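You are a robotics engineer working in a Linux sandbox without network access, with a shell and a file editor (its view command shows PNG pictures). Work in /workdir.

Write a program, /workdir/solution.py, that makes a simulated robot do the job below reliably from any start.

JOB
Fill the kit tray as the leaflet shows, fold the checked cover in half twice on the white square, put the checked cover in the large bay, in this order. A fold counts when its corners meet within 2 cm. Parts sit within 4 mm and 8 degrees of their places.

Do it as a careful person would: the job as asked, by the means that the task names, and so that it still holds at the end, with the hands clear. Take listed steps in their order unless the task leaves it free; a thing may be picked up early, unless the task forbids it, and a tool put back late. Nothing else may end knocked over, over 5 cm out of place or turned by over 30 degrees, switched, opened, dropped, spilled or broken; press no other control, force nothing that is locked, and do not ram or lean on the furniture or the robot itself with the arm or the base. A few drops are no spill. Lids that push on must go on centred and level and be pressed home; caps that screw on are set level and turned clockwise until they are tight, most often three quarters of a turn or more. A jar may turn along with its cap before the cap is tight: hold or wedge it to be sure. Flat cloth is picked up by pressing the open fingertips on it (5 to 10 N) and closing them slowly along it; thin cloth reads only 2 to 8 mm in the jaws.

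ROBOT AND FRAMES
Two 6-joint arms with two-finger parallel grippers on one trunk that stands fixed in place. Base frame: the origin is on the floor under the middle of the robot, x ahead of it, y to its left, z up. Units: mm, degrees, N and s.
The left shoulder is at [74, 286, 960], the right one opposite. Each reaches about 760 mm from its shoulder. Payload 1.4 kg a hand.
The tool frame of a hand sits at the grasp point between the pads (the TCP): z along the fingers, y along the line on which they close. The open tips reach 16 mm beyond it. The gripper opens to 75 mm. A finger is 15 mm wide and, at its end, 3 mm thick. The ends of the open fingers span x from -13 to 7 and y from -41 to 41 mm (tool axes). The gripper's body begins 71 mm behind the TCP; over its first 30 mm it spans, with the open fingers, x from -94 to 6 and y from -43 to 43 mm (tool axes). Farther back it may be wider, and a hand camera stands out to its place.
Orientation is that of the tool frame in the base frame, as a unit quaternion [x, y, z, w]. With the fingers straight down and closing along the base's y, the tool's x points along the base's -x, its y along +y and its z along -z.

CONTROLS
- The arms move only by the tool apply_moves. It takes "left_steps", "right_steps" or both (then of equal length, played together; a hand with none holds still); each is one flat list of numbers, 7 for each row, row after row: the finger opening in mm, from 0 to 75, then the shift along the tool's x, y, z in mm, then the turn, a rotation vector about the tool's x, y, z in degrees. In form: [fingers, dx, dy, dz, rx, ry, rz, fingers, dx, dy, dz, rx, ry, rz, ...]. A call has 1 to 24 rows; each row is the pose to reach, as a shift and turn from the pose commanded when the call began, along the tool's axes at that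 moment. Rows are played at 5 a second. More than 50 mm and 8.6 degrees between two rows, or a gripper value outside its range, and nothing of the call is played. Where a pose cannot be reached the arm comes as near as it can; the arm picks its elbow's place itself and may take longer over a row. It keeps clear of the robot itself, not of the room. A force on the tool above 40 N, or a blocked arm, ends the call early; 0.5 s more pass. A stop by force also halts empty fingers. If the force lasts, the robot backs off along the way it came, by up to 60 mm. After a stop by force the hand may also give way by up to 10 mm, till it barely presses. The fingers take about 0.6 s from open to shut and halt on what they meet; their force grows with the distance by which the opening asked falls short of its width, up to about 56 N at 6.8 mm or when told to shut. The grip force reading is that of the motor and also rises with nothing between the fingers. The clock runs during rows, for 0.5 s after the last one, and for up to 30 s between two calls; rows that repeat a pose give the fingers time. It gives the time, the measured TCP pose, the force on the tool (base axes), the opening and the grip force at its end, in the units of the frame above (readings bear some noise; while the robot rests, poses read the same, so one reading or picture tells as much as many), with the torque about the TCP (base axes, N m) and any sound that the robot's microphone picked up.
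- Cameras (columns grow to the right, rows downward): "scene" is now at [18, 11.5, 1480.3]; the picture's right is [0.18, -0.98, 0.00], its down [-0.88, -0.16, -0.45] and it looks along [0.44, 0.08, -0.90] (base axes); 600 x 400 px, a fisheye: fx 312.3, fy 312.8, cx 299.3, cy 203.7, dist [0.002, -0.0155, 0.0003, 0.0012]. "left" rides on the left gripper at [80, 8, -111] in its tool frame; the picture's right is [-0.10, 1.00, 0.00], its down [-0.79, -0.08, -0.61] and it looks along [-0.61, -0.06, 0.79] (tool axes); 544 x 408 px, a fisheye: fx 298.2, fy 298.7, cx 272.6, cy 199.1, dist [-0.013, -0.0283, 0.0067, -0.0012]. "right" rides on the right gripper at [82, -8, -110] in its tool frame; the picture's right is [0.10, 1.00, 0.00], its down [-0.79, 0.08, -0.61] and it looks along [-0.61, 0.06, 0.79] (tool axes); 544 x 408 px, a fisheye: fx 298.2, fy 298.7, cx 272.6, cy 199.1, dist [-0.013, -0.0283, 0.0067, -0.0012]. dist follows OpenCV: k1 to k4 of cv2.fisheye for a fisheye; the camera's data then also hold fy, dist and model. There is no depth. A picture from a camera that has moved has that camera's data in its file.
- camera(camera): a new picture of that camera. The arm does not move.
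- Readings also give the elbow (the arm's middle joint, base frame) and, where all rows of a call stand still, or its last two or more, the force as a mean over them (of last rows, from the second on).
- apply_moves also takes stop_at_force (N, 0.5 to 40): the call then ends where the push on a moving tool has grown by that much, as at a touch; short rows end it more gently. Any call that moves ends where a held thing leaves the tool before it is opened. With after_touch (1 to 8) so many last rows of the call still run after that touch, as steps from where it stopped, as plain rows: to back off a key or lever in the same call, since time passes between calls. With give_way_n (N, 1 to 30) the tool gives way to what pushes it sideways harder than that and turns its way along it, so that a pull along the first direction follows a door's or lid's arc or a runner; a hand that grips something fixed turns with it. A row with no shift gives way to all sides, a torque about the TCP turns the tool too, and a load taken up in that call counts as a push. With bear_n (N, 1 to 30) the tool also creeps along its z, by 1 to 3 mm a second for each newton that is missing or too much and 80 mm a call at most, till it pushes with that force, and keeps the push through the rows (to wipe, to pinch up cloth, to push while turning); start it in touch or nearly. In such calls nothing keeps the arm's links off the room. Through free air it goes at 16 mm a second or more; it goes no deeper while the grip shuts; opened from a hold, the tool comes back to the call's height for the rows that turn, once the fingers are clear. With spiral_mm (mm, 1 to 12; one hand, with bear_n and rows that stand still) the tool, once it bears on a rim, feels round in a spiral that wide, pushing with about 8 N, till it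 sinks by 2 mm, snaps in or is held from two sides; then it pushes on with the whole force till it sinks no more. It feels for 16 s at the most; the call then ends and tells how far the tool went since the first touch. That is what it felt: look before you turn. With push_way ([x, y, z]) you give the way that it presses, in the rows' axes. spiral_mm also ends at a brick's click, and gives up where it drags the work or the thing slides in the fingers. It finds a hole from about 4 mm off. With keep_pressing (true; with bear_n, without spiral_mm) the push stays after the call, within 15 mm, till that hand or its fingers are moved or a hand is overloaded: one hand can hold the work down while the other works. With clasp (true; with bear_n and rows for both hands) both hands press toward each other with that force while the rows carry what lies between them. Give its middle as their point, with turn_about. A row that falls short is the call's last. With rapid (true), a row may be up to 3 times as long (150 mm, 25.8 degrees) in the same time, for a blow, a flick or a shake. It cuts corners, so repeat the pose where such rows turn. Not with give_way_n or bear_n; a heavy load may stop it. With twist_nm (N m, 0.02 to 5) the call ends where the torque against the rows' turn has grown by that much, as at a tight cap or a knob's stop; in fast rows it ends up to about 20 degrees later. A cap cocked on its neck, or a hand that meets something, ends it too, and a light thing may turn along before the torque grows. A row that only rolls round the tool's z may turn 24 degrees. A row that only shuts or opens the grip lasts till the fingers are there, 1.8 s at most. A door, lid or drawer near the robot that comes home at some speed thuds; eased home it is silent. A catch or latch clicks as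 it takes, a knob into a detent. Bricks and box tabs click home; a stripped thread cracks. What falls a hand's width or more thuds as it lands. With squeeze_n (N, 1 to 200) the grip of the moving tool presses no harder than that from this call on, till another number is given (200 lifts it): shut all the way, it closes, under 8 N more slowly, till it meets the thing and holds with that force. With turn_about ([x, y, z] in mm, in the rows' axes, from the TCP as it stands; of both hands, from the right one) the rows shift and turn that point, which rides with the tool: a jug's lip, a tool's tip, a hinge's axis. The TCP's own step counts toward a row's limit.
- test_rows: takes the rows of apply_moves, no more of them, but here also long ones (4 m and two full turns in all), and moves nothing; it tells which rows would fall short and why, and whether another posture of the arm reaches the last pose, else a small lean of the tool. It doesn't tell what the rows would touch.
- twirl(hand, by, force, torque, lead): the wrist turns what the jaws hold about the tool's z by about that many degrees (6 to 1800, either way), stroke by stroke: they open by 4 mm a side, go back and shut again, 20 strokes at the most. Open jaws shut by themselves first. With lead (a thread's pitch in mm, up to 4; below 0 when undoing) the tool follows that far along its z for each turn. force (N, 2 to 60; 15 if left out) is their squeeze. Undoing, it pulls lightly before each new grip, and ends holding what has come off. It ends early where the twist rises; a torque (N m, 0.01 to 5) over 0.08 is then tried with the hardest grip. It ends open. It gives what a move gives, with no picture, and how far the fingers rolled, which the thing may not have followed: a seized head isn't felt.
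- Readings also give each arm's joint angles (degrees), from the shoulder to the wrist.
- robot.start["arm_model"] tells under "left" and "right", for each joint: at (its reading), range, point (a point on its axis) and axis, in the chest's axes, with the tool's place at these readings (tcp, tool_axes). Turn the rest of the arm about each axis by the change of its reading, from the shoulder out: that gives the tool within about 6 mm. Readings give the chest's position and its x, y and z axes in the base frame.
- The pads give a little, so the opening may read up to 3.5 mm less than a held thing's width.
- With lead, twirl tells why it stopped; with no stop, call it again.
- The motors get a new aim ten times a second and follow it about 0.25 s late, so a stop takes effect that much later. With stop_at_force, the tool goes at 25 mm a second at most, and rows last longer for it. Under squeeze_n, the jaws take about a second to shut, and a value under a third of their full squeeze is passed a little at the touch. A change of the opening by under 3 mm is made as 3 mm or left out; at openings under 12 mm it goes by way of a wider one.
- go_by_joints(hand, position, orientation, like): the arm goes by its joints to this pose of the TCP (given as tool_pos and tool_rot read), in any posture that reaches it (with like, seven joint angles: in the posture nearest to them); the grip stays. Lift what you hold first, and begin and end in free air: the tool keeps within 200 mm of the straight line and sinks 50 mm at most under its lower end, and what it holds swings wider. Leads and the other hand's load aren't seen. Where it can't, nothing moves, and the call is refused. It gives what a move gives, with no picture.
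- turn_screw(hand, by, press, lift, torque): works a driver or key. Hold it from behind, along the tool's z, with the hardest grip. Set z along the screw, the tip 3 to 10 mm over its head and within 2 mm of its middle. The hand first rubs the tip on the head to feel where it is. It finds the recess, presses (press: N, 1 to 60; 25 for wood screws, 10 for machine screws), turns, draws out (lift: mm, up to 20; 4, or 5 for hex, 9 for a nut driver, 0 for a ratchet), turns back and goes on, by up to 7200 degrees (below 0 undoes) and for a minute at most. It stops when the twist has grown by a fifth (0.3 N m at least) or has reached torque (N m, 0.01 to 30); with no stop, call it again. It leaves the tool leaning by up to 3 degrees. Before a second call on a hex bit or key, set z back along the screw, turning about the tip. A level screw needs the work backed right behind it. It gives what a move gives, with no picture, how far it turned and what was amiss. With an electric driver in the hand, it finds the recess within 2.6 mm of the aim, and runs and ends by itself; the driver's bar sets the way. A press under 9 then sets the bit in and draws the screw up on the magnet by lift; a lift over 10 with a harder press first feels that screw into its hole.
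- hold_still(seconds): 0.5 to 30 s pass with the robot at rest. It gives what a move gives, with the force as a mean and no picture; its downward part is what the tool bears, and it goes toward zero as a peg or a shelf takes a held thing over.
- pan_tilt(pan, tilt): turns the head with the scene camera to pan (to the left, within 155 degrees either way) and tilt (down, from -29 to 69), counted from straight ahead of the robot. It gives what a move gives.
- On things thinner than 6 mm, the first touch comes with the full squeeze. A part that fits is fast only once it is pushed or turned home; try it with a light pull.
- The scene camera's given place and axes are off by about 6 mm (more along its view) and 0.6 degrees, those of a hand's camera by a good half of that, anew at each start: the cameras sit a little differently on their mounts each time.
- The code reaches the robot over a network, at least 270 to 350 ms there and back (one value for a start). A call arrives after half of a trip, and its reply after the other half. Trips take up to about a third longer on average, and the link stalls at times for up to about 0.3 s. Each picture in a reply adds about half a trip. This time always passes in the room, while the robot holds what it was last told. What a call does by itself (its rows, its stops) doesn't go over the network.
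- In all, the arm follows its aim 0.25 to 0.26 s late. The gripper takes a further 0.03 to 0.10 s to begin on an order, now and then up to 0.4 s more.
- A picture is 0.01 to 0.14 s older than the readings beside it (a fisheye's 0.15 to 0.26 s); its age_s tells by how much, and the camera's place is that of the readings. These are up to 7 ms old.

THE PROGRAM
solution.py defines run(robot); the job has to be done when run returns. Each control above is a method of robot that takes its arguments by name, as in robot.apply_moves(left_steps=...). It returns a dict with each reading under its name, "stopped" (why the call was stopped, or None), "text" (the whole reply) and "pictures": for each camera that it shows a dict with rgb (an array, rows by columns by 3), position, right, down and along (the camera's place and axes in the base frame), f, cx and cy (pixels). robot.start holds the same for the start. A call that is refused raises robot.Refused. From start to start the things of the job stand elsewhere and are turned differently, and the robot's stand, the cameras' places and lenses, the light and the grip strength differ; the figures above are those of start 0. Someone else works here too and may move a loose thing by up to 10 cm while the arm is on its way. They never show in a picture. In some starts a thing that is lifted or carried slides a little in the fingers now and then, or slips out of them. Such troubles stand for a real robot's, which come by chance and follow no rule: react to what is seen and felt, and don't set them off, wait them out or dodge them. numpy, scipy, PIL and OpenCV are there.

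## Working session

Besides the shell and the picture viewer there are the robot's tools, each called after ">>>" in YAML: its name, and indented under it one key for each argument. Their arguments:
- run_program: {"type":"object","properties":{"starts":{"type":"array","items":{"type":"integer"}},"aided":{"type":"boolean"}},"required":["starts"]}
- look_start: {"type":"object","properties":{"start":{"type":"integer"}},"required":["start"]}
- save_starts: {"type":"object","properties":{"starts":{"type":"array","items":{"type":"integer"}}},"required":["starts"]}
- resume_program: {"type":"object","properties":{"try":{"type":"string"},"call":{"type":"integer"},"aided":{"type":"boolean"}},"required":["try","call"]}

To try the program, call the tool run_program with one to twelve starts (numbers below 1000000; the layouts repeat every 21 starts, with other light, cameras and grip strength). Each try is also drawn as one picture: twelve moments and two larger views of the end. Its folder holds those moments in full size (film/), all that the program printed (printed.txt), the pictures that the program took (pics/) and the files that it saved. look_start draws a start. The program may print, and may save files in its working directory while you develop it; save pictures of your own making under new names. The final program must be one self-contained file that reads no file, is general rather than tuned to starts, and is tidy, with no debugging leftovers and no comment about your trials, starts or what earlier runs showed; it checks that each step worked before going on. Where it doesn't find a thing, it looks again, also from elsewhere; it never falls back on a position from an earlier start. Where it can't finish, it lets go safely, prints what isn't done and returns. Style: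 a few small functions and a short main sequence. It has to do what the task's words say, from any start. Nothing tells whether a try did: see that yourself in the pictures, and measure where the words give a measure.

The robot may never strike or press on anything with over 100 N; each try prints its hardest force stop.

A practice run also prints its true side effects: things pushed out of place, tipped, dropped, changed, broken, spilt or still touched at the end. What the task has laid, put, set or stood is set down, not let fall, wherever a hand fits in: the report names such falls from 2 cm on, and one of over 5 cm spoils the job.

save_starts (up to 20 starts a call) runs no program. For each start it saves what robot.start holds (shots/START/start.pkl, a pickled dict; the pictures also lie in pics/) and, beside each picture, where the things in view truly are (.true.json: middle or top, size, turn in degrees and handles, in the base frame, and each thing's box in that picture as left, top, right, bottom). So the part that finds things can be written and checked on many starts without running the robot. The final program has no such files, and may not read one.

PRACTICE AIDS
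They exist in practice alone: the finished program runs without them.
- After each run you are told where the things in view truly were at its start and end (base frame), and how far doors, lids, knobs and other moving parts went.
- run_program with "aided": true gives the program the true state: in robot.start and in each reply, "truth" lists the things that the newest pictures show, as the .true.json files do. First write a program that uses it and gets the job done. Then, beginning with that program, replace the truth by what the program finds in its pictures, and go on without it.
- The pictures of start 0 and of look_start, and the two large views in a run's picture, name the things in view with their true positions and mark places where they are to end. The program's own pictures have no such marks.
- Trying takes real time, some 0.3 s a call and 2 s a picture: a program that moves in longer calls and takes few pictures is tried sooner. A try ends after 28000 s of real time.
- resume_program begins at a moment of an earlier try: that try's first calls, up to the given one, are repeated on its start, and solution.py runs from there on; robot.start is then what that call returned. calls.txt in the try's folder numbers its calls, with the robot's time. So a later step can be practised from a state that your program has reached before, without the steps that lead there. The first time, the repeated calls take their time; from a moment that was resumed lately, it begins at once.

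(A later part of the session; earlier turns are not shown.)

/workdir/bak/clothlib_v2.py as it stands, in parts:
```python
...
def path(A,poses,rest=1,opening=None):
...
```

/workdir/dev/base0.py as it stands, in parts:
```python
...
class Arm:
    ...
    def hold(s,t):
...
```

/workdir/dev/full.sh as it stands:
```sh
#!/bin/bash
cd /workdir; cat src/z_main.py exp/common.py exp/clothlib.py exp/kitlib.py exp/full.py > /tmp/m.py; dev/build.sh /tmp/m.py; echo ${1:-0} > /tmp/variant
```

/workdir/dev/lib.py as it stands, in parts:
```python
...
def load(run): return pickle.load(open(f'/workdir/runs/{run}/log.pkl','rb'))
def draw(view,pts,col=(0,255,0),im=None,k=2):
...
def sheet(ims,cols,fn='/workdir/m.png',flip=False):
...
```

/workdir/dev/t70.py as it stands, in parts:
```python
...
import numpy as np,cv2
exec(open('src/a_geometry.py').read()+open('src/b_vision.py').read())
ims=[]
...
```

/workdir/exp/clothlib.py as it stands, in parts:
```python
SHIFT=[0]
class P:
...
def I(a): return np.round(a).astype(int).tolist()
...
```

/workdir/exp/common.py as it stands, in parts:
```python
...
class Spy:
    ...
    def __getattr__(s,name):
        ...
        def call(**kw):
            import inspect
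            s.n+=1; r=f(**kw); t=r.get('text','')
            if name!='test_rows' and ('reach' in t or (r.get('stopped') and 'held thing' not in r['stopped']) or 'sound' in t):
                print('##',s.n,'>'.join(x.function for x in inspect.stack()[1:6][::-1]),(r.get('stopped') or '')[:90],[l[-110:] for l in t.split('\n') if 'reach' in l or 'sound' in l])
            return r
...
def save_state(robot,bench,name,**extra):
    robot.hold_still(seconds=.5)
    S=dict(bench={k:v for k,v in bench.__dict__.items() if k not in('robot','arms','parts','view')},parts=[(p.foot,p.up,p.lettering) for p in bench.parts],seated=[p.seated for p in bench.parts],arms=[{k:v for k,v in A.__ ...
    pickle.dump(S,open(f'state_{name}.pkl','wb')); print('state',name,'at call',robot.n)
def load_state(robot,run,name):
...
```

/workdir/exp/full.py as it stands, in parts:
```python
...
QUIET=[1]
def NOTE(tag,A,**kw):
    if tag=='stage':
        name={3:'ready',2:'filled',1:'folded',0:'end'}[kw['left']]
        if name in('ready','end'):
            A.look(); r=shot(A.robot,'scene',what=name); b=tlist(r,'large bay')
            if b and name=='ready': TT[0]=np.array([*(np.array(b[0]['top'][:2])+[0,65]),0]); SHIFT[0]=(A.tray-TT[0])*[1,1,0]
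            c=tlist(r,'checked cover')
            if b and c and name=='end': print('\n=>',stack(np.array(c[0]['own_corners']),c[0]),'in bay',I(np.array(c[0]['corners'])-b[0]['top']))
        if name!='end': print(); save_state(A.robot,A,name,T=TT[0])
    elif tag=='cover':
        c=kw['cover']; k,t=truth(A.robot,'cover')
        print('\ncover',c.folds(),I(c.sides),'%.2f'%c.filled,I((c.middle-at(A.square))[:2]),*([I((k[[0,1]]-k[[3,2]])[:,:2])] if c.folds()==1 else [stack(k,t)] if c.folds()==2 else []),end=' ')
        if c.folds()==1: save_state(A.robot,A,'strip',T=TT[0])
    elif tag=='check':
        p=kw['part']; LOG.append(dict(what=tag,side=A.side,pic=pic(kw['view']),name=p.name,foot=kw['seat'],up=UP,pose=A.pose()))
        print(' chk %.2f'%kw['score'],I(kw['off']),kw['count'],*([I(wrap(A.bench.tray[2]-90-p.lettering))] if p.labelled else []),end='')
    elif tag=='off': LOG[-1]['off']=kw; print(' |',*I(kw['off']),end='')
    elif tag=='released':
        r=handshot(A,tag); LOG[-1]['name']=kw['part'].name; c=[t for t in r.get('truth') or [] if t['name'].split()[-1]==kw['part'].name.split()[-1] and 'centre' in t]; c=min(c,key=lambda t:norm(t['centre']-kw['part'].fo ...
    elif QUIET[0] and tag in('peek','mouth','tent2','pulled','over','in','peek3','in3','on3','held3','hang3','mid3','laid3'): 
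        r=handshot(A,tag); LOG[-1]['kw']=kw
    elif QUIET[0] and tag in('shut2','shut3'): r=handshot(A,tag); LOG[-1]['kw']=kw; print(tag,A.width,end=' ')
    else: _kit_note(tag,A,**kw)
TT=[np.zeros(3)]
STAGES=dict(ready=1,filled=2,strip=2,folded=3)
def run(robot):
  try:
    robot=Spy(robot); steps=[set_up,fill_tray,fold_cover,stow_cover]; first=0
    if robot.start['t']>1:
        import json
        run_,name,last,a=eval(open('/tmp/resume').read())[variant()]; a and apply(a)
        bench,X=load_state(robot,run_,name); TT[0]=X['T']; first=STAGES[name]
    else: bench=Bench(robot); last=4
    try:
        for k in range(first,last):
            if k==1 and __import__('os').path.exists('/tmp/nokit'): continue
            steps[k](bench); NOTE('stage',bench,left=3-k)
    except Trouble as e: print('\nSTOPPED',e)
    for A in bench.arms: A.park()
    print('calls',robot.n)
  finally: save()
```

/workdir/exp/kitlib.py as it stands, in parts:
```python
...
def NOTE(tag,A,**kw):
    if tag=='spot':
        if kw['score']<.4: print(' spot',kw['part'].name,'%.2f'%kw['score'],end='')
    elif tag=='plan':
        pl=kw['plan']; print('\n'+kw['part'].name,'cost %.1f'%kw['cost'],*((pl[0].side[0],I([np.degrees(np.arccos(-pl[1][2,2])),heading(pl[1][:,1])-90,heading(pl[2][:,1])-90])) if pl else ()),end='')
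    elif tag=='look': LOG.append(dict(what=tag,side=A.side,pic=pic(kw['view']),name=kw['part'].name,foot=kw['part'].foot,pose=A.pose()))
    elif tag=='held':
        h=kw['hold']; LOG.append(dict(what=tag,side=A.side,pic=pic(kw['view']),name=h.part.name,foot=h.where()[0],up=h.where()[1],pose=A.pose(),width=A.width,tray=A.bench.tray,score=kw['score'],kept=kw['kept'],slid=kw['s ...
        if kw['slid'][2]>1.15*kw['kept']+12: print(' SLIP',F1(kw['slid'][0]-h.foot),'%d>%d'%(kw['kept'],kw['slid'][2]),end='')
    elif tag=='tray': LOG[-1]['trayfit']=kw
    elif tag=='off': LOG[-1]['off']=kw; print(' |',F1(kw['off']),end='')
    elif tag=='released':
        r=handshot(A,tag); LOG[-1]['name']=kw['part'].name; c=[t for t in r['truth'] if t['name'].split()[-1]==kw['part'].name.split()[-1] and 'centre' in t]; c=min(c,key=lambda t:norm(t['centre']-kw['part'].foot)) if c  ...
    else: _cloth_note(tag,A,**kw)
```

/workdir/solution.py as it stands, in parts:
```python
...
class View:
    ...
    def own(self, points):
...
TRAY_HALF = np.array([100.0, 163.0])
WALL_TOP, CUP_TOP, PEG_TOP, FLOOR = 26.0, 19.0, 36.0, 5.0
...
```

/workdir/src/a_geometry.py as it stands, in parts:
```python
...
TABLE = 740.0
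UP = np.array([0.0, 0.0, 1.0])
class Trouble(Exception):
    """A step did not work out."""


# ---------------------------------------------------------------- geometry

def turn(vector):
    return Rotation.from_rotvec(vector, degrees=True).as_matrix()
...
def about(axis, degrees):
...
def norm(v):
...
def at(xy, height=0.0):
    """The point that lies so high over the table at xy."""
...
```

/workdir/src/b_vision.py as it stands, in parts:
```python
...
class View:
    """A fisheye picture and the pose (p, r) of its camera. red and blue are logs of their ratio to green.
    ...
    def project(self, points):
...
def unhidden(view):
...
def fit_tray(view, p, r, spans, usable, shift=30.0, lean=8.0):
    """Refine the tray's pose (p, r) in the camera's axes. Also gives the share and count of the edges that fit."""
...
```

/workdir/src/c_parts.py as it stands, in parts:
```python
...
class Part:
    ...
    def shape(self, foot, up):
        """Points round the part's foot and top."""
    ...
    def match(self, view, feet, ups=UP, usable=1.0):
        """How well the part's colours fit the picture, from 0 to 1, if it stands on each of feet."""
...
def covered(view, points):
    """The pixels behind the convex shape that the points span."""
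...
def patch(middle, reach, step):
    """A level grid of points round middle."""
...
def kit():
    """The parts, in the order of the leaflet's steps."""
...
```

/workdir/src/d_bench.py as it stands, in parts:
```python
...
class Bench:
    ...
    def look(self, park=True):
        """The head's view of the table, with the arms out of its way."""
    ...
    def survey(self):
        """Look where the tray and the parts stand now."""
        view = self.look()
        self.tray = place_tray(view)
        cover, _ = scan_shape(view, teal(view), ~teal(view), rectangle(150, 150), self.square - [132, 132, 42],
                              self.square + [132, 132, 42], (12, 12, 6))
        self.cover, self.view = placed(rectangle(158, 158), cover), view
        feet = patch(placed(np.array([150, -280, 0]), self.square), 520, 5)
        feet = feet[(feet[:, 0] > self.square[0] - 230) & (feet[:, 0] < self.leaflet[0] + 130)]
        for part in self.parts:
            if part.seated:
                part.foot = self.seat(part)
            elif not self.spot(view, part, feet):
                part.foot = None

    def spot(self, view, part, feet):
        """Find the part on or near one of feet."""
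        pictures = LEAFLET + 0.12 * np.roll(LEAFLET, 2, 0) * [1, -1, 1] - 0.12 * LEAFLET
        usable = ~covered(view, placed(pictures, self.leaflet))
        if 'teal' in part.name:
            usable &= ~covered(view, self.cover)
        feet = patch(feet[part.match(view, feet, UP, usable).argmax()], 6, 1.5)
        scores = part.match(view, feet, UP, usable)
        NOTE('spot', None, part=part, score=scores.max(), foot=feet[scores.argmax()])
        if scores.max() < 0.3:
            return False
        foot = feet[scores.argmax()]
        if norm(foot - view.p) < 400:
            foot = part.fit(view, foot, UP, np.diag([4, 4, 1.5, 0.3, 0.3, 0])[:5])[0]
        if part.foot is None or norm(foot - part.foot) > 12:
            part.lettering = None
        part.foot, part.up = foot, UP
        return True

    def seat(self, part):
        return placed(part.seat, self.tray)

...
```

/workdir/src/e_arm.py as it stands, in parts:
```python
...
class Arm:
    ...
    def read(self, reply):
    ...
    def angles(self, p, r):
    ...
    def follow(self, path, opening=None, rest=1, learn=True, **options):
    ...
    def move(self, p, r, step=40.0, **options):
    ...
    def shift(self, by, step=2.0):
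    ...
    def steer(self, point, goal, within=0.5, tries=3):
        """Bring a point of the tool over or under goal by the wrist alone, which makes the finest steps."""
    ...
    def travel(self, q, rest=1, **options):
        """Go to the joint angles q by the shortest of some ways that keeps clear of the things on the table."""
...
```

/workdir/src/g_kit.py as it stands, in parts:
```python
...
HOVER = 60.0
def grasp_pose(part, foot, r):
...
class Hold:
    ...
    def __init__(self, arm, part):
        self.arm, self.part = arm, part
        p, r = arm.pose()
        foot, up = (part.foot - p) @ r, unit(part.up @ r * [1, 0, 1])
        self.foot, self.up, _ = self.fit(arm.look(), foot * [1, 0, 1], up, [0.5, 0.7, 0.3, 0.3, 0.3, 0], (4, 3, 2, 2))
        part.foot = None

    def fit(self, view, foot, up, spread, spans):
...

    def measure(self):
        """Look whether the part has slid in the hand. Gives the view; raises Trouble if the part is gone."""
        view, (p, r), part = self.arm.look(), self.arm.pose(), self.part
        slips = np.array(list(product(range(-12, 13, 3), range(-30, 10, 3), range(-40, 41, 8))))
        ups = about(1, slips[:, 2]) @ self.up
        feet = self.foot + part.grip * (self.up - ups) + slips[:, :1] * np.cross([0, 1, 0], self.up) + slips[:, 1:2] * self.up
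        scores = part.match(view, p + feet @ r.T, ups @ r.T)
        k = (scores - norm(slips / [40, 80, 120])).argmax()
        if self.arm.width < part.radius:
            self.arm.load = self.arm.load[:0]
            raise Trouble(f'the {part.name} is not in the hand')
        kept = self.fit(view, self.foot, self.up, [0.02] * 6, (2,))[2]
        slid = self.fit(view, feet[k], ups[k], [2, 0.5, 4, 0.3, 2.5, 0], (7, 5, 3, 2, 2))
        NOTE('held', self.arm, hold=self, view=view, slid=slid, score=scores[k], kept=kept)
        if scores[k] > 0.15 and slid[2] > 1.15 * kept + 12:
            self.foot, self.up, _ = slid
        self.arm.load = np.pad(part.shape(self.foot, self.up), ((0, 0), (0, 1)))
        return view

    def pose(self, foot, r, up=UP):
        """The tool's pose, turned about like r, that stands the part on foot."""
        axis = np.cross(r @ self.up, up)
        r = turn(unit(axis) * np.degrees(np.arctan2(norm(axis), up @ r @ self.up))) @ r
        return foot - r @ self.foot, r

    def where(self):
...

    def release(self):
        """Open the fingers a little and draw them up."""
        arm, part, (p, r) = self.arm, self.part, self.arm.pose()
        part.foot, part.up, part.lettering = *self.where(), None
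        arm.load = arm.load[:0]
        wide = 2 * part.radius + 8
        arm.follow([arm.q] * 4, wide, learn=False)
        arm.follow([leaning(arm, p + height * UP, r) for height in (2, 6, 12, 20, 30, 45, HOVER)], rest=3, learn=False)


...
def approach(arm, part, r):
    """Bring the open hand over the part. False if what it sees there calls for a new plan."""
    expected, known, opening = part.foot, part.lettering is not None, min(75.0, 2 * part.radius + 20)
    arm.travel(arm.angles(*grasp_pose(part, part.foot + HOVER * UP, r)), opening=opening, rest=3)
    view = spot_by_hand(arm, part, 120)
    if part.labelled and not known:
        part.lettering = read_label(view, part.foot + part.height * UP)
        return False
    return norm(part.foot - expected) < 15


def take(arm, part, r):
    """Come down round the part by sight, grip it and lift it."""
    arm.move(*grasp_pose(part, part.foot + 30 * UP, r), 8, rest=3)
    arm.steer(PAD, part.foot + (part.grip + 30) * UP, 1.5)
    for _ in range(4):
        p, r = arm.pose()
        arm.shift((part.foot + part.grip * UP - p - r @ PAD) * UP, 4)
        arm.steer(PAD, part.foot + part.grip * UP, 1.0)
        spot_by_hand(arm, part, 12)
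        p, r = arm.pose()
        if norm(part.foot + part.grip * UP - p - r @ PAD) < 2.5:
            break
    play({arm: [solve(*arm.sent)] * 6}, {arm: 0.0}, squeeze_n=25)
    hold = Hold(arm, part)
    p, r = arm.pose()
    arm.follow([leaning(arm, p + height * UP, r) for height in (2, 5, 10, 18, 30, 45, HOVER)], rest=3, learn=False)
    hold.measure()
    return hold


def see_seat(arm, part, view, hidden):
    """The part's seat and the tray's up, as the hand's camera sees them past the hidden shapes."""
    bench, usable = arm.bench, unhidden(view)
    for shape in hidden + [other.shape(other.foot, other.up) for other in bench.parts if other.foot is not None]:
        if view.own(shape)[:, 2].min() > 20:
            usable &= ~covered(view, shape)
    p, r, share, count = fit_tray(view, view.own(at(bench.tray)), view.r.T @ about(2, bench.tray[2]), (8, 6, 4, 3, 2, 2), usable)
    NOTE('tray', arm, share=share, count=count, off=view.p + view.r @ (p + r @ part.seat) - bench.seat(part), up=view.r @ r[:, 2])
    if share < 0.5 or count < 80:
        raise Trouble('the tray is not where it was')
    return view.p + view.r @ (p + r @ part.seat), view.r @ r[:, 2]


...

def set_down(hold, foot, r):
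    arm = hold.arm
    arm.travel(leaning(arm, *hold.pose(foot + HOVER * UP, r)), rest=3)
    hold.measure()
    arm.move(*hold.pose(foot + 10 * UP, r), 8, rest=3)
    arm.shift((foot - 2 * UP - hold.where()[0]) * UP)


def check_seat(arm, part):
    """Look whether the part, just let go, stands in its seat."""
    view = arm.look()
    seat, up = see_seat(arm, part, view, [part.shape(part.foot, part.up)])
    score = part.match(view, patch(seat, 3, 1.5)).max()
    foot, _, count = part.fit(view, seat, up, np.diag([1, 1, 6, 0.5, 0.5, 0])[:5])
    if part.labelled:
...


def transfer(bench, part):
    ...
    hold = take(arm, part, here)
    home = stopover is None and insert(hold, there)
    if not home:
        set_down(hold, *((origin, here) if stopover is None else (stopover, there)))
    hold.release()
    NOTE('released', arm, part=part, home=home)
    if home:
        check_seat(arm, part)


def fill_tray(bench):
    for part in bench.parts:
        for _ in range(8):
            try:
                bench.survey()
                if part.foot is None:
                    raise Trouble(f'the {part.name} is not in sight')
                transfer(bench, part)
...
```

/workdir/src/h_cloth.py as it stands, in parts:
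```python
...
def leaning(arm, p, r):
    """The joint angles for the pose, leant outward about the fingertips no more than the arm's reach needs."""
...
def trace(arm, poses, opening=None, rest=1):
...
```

```bash
cd /workdir; python3 - <<'E'
def sub(f,a,b,n=1):
    s=open(f).read(); assert s.count(a)>=1,(f,a); open(f,'w').write(s.replace(a,b,n))
f='src/g_kit.py'; s=open(f).read()
i,j=s.index('    def measure(self):'),s.index('    def pose(self, foot, r, up=UP):')
s=s[:i]+'''    def measure(self):
        """Look whether the part has slid in the hand. Gives the view; raises Trouble if the part is gone."""
        arm, part = self.arm, self.part
        if arm.width < 2 * part.radius - 9 or left_hand(arm.reply):
            arm.load = arm.load[:0]
            raise Trouble(f'the {part.name} is not in the hand')
        view, (p, r) = arm.look(), arm.pose()
        slips = np.array(list(product(range(-12, 13, 3), range(-30, 10, 3), range(-40, 41, 8))))
        ups = about(1, slips[:, 2]) @ self.up
        feet = self.foot + part.grip * (self.up - ups) + slips[:, :1] * np.cross([0, 1, 0], self.up) + slips[:, 1:2] * self.up
        k = (part.match(view, p + feet @ r.T, ups @ r.T) - norm(slips / [40, 80, 120])).argmax()
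        guesses = [(self.foot - slide * self.up, self.up) for slide in (0, 5, 10, 15, 20, -6)] + [(feet[k], ups[k])]
        kept = self.fit(view, self.foot, self.up, [0.02] * 6, (2,))[2]
        slid = max((self.fit(view, *guess, [2, 0.5, 4, 0.3, 1.5, 0], (7, 5, 3, 2, 2)) for guess in guesses),
                   key=lambda fit: fit[2] - 100 * norm(fit[1] - self.up))
        NOTE('held', arm, hold=self, view=view, slid=slid, score=0, kept=kept)
        if slid[2] > 1.15 * kept + 12:
            self.foot, self.up, _ = slid
        arm.load = np.pad(part.shape(self.foot, self.up), ((0, 0), (0, 1)))
        return view

'''+s[j:]
s=s.replace(" or left_hand(arm.reply)","")
i,j=s.index('def see_seat('),s.index('def set_down(')
s=s[:i]+'''def see_seat(arm, part, view, shape):
    """The part's seat and the tray's up, as the hand's camera sees them past the shape; None if the tray is gone."""
    bench, usable = arm.bench, unhidden(view)
    for hidden in [shape] + [other.shape(other.foot, other.up) for other in bench.parts if other.foot is not None]:
        if view.own(hidden)[:, 2].min() > 20:
            usable &= ~covered(view, hidden)
    p, r, share, count = fit_tray(view, view.own(at(bench.tray)), view.r.T @ about(2, bench.tray[2]),
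                                  (8, 6, 4, 3, 2, 2), usable, 5.0, 0.7)
    NOTE('tray', arm, share=share, count=count, off=view.p + view.r @ (p + r @ part.seat) - bench.seat(part), up=view.r @ r[:, 2])
    if share < 0.5 or count < 40:
        raise TrayMoved('the tray is not where it was')
    return view.p + view.r @ (p + r @ part.seat), view.r @ r[:, 2]


def insert(hold, r):
    """Bring the part over its seat by sight and lower it there. True if it went home."""
    arm, part = hold.arm, hold.part
    depth = part.entry - FLOOR

    def sight():
        view = hold.measure()
        seat, up = see_seat(arm, part, view, part.shape(*hold.where()))
        NOTE('off', arm, off=hold.where()[0] - seat, lean=hold.where()[1] - up)
        return seat, up, hold.where()[0] - seat
    arm.travel(leaning(arm, *hold.pose(arm.bench.seat(part) + 70 * UP, r)), rest=3)
    seat, up, off = sight()
    arm.move(*hold.pose(seat + (depth + 10) * up, r, up), 7, rest=3)
    for aside in np.outer((0, 0, 1.5, -1.5), np.cross(r[:, 1], UP)):
        for _ in range(4):
            arm.steer(hold.foot, seat + aside + (depth + 6) * up, 0.4)
            rise = (seat + (depth + 3) * up - hold.where()[0])[2]
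            if abs(rise) > 1.5:
                arm.shift(rise * up)
                arm.steer(hold.foot, seat + aside + (depth + 3) * up, 0.4)
            seat, up, off = sight()
            if norm((off - aside)[:2]) < 0.7:
                break
        arm.shift((1 - off[2]) * up)
        seat, up, off = sight()
        if off[2] < depth / 2:
            return True
    return False


'''+s[j:]
s=s.replace("see_seat(arm, part, view, [part.shape(part.foot, part.up)])","see_seat(arm, part, view, part.shape(part.foot, part.up))")
s=s.replace(''' past the shape; None if the tray is gone."""''',''' past the shape."""''')
s=s.replace('''    home = stopover is None and insert(hold, there)
    if not home:
''','''    try:
        home = stopover is None and insert(hold, there)
    except TrayMoved:
        home = False
    if not home:
''')
s=s.replace('''def set_down(hold, foot, r):
    arm = hold.arm
''','''def set_down(hold, foot, r):
    arm = hold.arm
    hold.lift()
''')
s=s.replace('''    def release(self):''','''    def lift(self):
        """Raise the part to the height at which it is carried."""
        (p, r), height = self.arm.pose(), self.where()[0][2] - TABLE
        rises = [rise for rise in (2, 5, 10, 18, 30, 45, HOVER) if height + rise < HOVER + 12]
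        if rises:
            trace(self.arm, [(p + rise * UP, r) for rise in rises], rest=3)

    def release(self):''')
s=s.replace('''    p, r = arm.pose()
    arm.follow([leaning(arm, p + height * UP, r) for height in (2, 5, 10, 18, 30, 45, HOVER)], rest=3, learn=False)
    hold.measure()
''','''    hold.lift()
    hold.measure()
''')
s=s.replace('''    arm.travel(arm.angles(*grasp_pose(part, part.foot + HOVER * UP, r)), opening=opening, rest=3)
''','''    arm.travel(arm.angles(*grasp_pose(part, part.foot + HOVER * UP - r[:, 2] * [80, 80, 0], r)), opening=opening, rest=3)
''')
s=s.replace('''    arm.move(*grasp_pose(part, part.foot + 30 * UP, r), 8, rest=3)
''','''    arm.move(*grasp_pose(part, part.foot + 55 * UP, r), 12, rest=0, learn=False)
    arm.move(*grasp_pose(part, part.foot + 30 * UP, r), 8, rest=3)
''')
open(f,'w').write(s)
sub('src/a_geometry.py','''    """A step did not work out."""
''','''    """A step did not work out."""


class TrayMoved(Trouble):
    """The tray is not where it was."""
''')
sub('src/d_bench.py','''        feet = patch(feet[part.match(view, feet, UP, usable).argmax()], 6, 1.5)
''','''        feet = self.grounded(feet)
        feet = patch(feet[part.match(view, feet, UP, usable).argmax()], 6, 1.5)
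''')
sub('src/d_bench.py','''    def seat(self, part):''','''    def grounded(self, points):
        """The points, brought to the level of the table or of the tray's floor."""
        within = (abs((points - at(self.tray)) @ about(2, self.tray[2]))[:, :2] < TRAY_HALF).all(1)
        return np.column_stack([points[:, :2], TABLE + FLOOR * within])

    def seat(self, part):''')
sub('exp/common.py',"s.n+=1; r=f(**kw); t=r.get('text','')","s.n+=1; r=f(**kw); t=r.get('text','')\n            if name=='camera': s.truth=r.get('truth')\n            if 'held thing' in (r.get('stopped') or '') and any(len(A.load) for A in BENCH[0].arms): print(' LEFT',s.n,end='')")
sub('exp/common.py',"SHIFT=[0]","SHIFT=[0]; BENCH=[0]")
sub('exp/full.py',"    try:\n        for k in range(first,last):","    BENCH[0]=bench\n    try:\n        for k in range(first,last):")
sub('exp/kitlib.py',"n=A.robot.n))","n=A.robot.n,truth=A.robot.truth))")
s=open('exp/full.py').read(); i,j=s.index("    elif tag=='released':"),s.index("    elif QUIET[0] and tag in('peek'")
s=s[:i]+"    elif tag=='released': print(' home',int(kw['home']),end='')\n"+s[j:]
s=s.replace("        print(' chk %.2f'","        c=[t for t in A.robot.truth or [] if t['name'].split()[-1]==p.name.split()[-1] and 'centre' in t]; c=min(c,key=lambda t:norm(t['centre']-p.foot)) if c else {}; print('',I(c.get('foot_top_z',[0])[0]),end='')\n        print(' chk %.2f'")
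s=s.replace("        if name!='end': print();","        if name!='end': print();")
s=s.replace("def NOTE(tag,A,**kw):\n","def NOTE(tag,A,**kw):\n    if tag=='part': save_state(A.robot,A,kw['part'].name.split()[0],T=TT[0]) if kw['part'].name in('pincushion','button tin') else 0; return\n",1)
s=s.replace("STAGES=dict(ready=1,","STAGES=dict(ready=1,pincushion=1,button=1,")
open('exp/full.py','w').write(s)
sub('exp/common.py',"print('state',name,'at call',robot.n)","print(' [%s@%d]'%(name,robot.n),end='')")
sub('src/g_kit.py','''    for part in bench.parts:
        for _ in range(8):
            try:''','''    for part in bench.parts:
        NOTE('part', bench, part=part)
        for _ in range(8):
            if part.seated:
                break
            try:''')
sub('src/g_kit.py','''            if part.seated:
                break
        else:
            raise Trouble(f'the {part.name} could not be seated')''','''        if not part.seated:
            raise Trouble(f'the {part.name} could not be seated')''')
E
dev/full.sh; echo "[('126_start5','ready',4,{}),('126_start7','ready',4,{})]" > /tmp/resume
```

```text
1874 solution.py
Traceback (most recent call last):
  File "<stdin>", line 130, in <module>
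  File "<stdin>", line 2, in sub
AssertionError: ('exp/common.py', 'SHIFT=[0]')
```

>>> resume_program:
  try: "126_start5"
  call: 56
  aided: true

```text
start 5: the program ran to its end; ended at 677 s after 262 calls; force stops 0; side effects: none; picture: runs/127_start5/film.png
truly, at the start (base frame, mm): thread spool middle [564.0, -360.0, 768.0], turned 134.0 degrees; thread spool middle [559.0, -236.0, 768.0], turned -39.0 degrees; braid reel middle [644.0, -432.0, 760.0], turned 81.0 degrees; needle tube middle [513.0, -106.0, 769.0], turned -49.0 degrees; button tin middle [588.0, -77.0, 760.0], turned 104.0 degrees; pincushion middle [765.0, -247.0, 763.0], turned 34.0 degrees; checked cover middle [454.0, 188.0, 741.0], its own corners [[263.0, 300.0, 741.0], [340.0, 8.0, 742.0], [635.0, 80.0, 741.0], [557.0, 372.0, 741.0]], 100% lying open; white square top [435.0, 140.0, 740.0], turned -90.0 degrees; large bay top [375.0, -290.0, 745.0], turned -90.0 degrees; kit tray middle [375.0, -225.0, 758.0], turned -90.0 degrees
truly, at the end (base frame, mm): thread spool middle [439.0, -157.0, 773.0], turned 154.0 degrees; thread spool middle [439.0, -95.0, 773.0], turned -16.0 degrees; braid reel middle [376.0, -95.0, 765.0], turned 157.0 degrees; needle tube middle [375.0, -157.0, 774.0], turned -28.0 degrees; button tin middle [588.0, -77.0, 760.0], turned 104.0 degrees; pincushion middle [835.0, -258.0, 763.0], turned 37.0 degrees; checked cover middle [454.0, 188.0, 741.0], its own corners [[263.0, 300.0, 741.0], [340.0, 8.0, 742.0], [635.0, 80.0, 741.0], [557.0, 372.0, 741.0]], 100% lying open; white square top [435.0, 140.0, 740.0], turned -90.0 degrees; large bay top [376.0, -288.0, 745.0], turned -90.0 degrees; fabric roll middle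 [380.0, 905.0, 775.0], turned -90.0 degrees; fabric roll middle [455.0, 905.0, 775.0], turned -90.0 degrees

pink spool cost 1.2 r [16, 10, 30] SLIP 0.8 0.2 1.0 22>121 | -5 -2 66 | 1 1 34 | 0 0 33 | 1 0 2 home 1 745 chk 0.87 [0, 0, 1] 157
teal spool cost 1.2 r [16, -10, 10] | 0 1 69 | 3 0 34 | 2 0 34 | 0 0 33 | 1 0 2 home 1 745 chk 0.89 [0, 0, 2] 151
needle tube cost 1.1 r [12, 10, 30] | 1 -2 69 | 1 1 15 | 0 0 15 | 1 1 3 home 1 745 chk 0.67 [0, 1, 1] 70
braid reel cost 3.3 r [28, -10, 60] SLIP 1.7 0.1 -1.4 39>107 | 0 -2 70 | -2 -1 33 | 0 0 33 SLIP -1.4 -0.1 -5.4 13>31 | 2 3 18 SLIP 3.8 -0.1 -1.3 16>57 | -1 -2 18 | 0 -1 44 | 1 0 35 SLIP 1.2 0.1 -3.8 25>44 | -1 -3 21 home 0 740
braid reel cost 3.5 r [28, -10, 60] | -1 -3 68 | 0 0 33 | 1 1 4 home 1 745 chk 0.90 [1, 1, 1] 139
pincushion cost 13.4 r [50, 0, -250] spot pincushion 0.36
pincushion cost 11.8 r [48, 0, -250] spot pincushion 0.37
pincushion cost infthe pincushion is out of reach; looking again

pincushion cost infthe pincushion is out of reach; looking again
 spot pincushion 0.40
pincushion cost infthe pincushion is out of reach; looking again

pincushion cost infthe pincushion is out of reach; looking again

pincushion cost infthe pincushion is out of reach; looking again

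pincushion cost infthe pincushion is out of reach; looking again
 spot pincushion 0.38
pincushion cost infthe pincushion is out of reach; looking again

pincushion cost infthe pincushion is out of reach; looking again

STOPPED the pincushion could not be seated
calls 262
```

>>> resume_program:
  try: "126_start7"
  call: 55
  aided: true

```text
start 7: the program ran to its end; ended at 920 s after 373 calls; force stops 2, the hardest at 40 N; side effects: none; picture: runs/128_start7/film.png
truly, at the start (base frame, mm): thread spool middle [545.0, -240.0, 768.0], turned 30.0 degrees; thread spool middle [466.0, -67.0, 768.0], turned -92.0 degrees; braid reel middle [522.0, -318.0, 760.0], turned -162.0 degrees; needle tube middle [520.0, -160.0, 769.0], turned -40.0 degrees; button tin middle [519.0, 18.0, 760.0], turned -72.0 degrees; pincushion middle [534.0, -73.0, 763.0], turned 84.0 degrees; checked cover middle [419.0, 254.0, 741.0], its own corners [[271.0, 419.0, 741.0], [255.0, 118.0, 742.0], [557.0, 95.0, 741.0], [574.0, 397.0, 741.0]], 100% lying open; white square top [385.0, 240.0, 740.0], turned -90.0 degrees; large bay top [325.0, -190.0, 745.0], turned -90.0 degrees; kit tray middle [325.0, -125.0, 758.0], turned -90.0 degrees
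truly, at the end (base frame, mm): thread spool middle [390.0, -59.0, 773.0], turned 69.0 degrees; thread spool middle [388.0, 3.0, 773.0], turned -64.0 degrees; braid reel middle [326.0, 3.0, 765.0], turned -72.0 degrees; needle tube middle [324.0, -59.0, 774.0], turned -11.0 degrees; button tin middle [262.0, 2.0, 765.0], turned -90.0 degrees; pincushion middle [260.0, -60.0, 767.0], turned 124.0 degrees; checked cover middle [318.0, -196.0, 759.0], its own corners [[390.0, -240.0, 756.0], [370.0, -249.0, 746.0], [405.0, -258.0, 746.0], [383.0, -255.0, 751.0]], 23% lying open; white square top [385.0, 240.0, 740.0], turned -90.0 degrees; large bay top [325.0, -190.0, 745.0], turned -90.0 degrees

pink spool cost 1.2 r [16, 10, 40] | -2 -2 65 | 1 1 33 | 0 0 34 | 0 0 2 home 1 745 chk 0.81 [0, 0, 0] 156
teal spool cost 1.4 r [16, 10, 50] SLIP -0.4 0.0 1.3 92>131 | -1 3 70 | 1 0 33 | 0 0 33 | 1 1 3 home 1 745 chk 0.89 [0, 0, 1] 155
needle tube cost 1.1 r [16, 10, 40] | 0 0 69 | 0 0 16 | 0 1 3 home 1 745 chk 0.71 [0, 0, 1] 66
braid reel cost 2.3 r [12, -10, 80] | -1 0 69 | 0 1 31 | 1 0 33 | -1 -2 34 | 0 0 34 | 1 1 3 home 1 745 chk 0.84 [1, 1, 1] 112
pincushion cost 4.7 r [24, 20, 60] SLIP -0.9 0.2 0.2 62>98 | 1 0 70 | -1 -1 17 | 0 0 16 | 0 0 2 home 1 745 chk 0.30 [0, 1, -1] 51
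button tin cost 3.0 l [20, -30, -60]
button tin cost 3.4 l [16, -40, -59] spot button tin 0.00the button tin is not where it was; looking again

button tin cost 5.0 l [36, -30, -70]
button tin cost 4.7 l [32, -40, -64] | -1 4 65 | -1 0 18 | -1 0 17 | 1 -2 2 home 1 745 chk 0.98 [1, 0, 1] 78 0
state filled at call 270

cover 0 [305, 312] 0.92 [32, 13] 
cover 1 [149, 306] 0.86 [-22, 24] [[1, 7], [-9, 6]] state strip at call 298
## 310 fold_second>slide_under>move>follow>play  [' far as the arm can: row 3 (row 3: joint 4 at its end (1 is at the shoulder); short by 5.0 mm and 3.0 degrees)']
shut2 2.2 
cover 2 [157, 157] 0.89 [-35, 20] [[-9, 2], [-29, 5], [-34, 3]] max 34 top 38 open 0.28 
state folded at call 333
## 350 stow>take_stack>trace>follow>play stopped in row 12 (right hand): the force on the tool passed its limit at 40 N (the readin []
## 354 stow_cover>stow>take_stack>shut_on>play stopped in row 2 (right hand): the force on the tool passed its limit at 40 N (the reading []
shut3 2.9 
=> [[-35, 9], [-15, 18], [-22, 3]] max 36 top 47 open 0.23 in bay [[36, 77, 1], [-83, 23, 4], [-59, -67, 2], [80, -68, 1]]
calls 373
```

```bash
cd /workdir; cat > dev/t76.py <<'E'
import sys; sys.path.insert(0,'dev')
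from lib import *
K={p.name:p for p in kit()}
ims=[]
for e in [e for e in load('127_start5') if e.get('name')=='pincushion'][:2]:
    v=View(e['pic']); print(e['foot'],e['pose'][0],v.p)
    ims.append(cv2.resize(draw(v,v.project(K[e['name']].shape(e['foot'],UP)),k=2),None,fx=.6,fy=.6,interpolation=cv2.INTER_AREA))
sheet(ims,2,flip=True)
E
rm -f m.png; python3 dev/t76.py; sed -n '236,250p' runs/127_start5/calls.txt | tr '\n' ';'
```

```text
[ 764.35 -235.07  740.  ] [ 695.68 -228.66  825.85] [ 560.78 -237.54  838.51]
[ 750.08 -240.45  741.04] [ 682.96 -238.75  826.53] [ 548.47 -246.6   843.45]
236 507.7 s camera;237 510.4 s apply_moves;238 512.1 s apply_moves;239 513.7 s apply_moves;240 519.3 s apply_moves;241 521.0 s apply_moves;242 523.4 s apply_moves;243 525.1 s apply_moves;244 526.7 s apply_moves;245 527.0 s camera;246 529.9 s apply_moves;247 535.7 s apply_moves;248 536.9 s apply_moves;249 537.2 s camera;250 540.4 s apply_moves;
```

View /workdir/m.png

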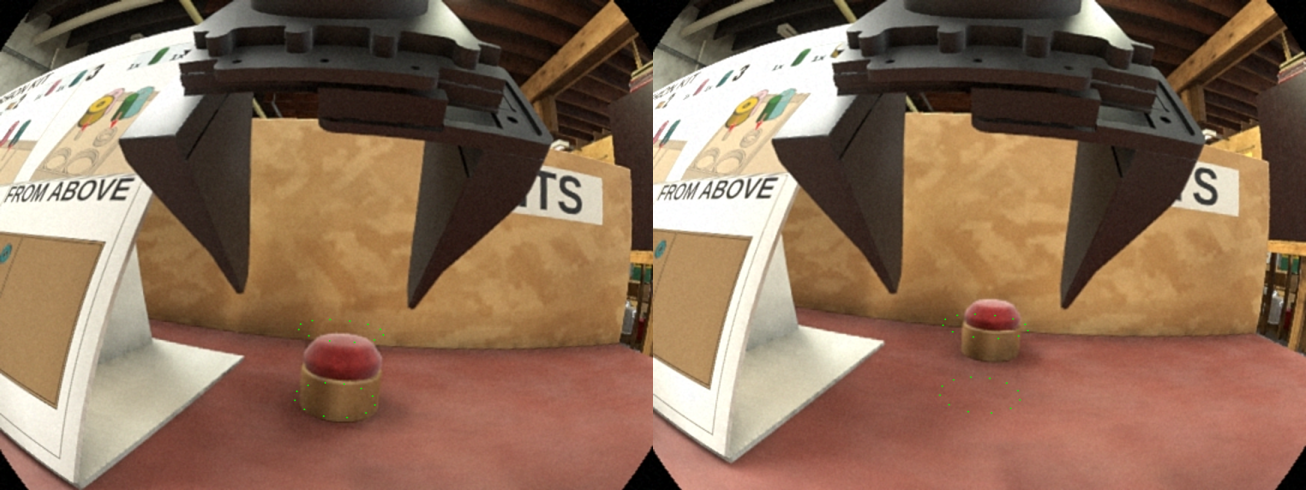

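```bash
cd /workdir; python3 - <<'E'
def sub(f,a,b,n=1):
    s=open(f).read(); assert s.count(a)>=1,(f,a); open(f,'w').write(s.replace(a,b,n))
sub('exp/clothlib.py',"SHIFT=[0]","SHIFT=[0]; BENCH=[0]") if 'SHIFT=[0]' in open('exp/clothlib.py').read() else print('?')
sub('exp/common.py',"any(len(A.load) for A in BENCH[0].arms)","BENCH[0] and any(len(A.load) for A in BENCH[0].arms)")
sub('exp/full.py',"    try:\n        for k in range(first,last):","    BENCH[0]=bench\n    try:\n        for k in range(first,last):")
sub('exp/kitlib.py',"n=A.robot.n))","n=A.robot.n,truth=A.robot.truth))")
s=open('exp/full.py').read(); i,j=s.index("    elif tag=='released':"),s.index("    elif QUIET[0] and tag in('peek'")
s=s[:i]+"    elif tag=='released': print(' home',int(kw['home']),end='')\n"+s[j:]
s=s.replace("        print(' chk %.2f'","        c=[t for t in A.robot.truth or [] if t['name'].split()[-1]==p.name.split()[-1] and 'centre' in t]; c=min(c,key=lambda t:norm(t['centre']-p.foot)) if c else {}; print('',I(c.get('foot_top_z',[0])[0]),end='')\n        print(' chk %.2f'")
s=s.replace("def NOTE(tag,A,**kw):\n","def NOTE(tag,A,**kw):\n    if tag=='part': save_state(A.robot,A,kw['part'].name.split()[0],T=TT[0]) if kw['part'].name in('pincushion','button tin') else 0; return\n",1)
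s=s.replace("STAGES=dict(ready=1,","STAGES=dict(ready=1,pincushion=1,button=1,")
open('exp/full.py','w').write(s)
sub('exp/common.py',"print('state',name,'at call',robot.n)","print(' [%s@%d]'%(name,robot.n),end='')")
sub('src/g_kit.py','''    for part in bench.parts:
        for _ in range(8):
            try:''','''    for part in bench.parts:
        NOTE('part', bench, part=part)
        for _ in range(8):
            if part.seated:
                break
            try:''')
sub('src/g_kit.py','''            if part.seated:
                break
        else:
            raise Trouble(f'the {part.name} could not be seated')''','''        if not part.seated:
            raise Trouble(f'the {part.name} could not be seated')''')
E
cat dev/show.py; wc -l runs/128_start7/calls.txt; rm -f m.png; python3 dev/show.py 128_start7 'l:tent2,l:in,l:shut2,l:pulled,l:over,s:cover,r:peek3,r:in3,r:on3,r:held3,r:shut3,s:end' 4
```

```text
import sys; sys.path.insert(0,'/workdir/dev')
from lib import *
run=sys.argv[1]; want=sys.argv[2].split(',') if len(sys.argv)>2 else None; cols=int(sys.argv[3]) if len(sys.argv)>3 else 4
ims=[]
for rn in run.split(','):
  for l in load(rn):
    if 'pic' not in l: continue
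    name=l['side'][0]+':'+str(l.get('what'))
    if want and not any(name==w or (w.endswith('*') and name.startswith(w[:-1])) for w in want): continue
    rgb=l['pic']['rgb']
    if l['side']=='scene':
        v=View(l['pic']); c=[t for t in l['truth'] if t['name']=='checked cover'] if l.get('truth') else []
        u=v.project(np.array(c[0]['centre'] if c else [400,200,740.])).astype(int)
        im=cv2.copyMakeBorder(rgb,200,200,200,200,0)[u[1]+140:u[1]+260,u[0]+120:u[0]+280,::-1]
    else: im=rgb[::-1,::-1,::-1][48:,32:512]
    im=cv2.resize(np.ascontiguousarray(im),(400,300),interpolation=cv2.INTER_CUBIC); cv2.putText(im,name,(3,14),0,.5,(0,255,255),1); ims.append(im)
sheet(ims,cols)
428 runs/128_start7/calls.txt
```

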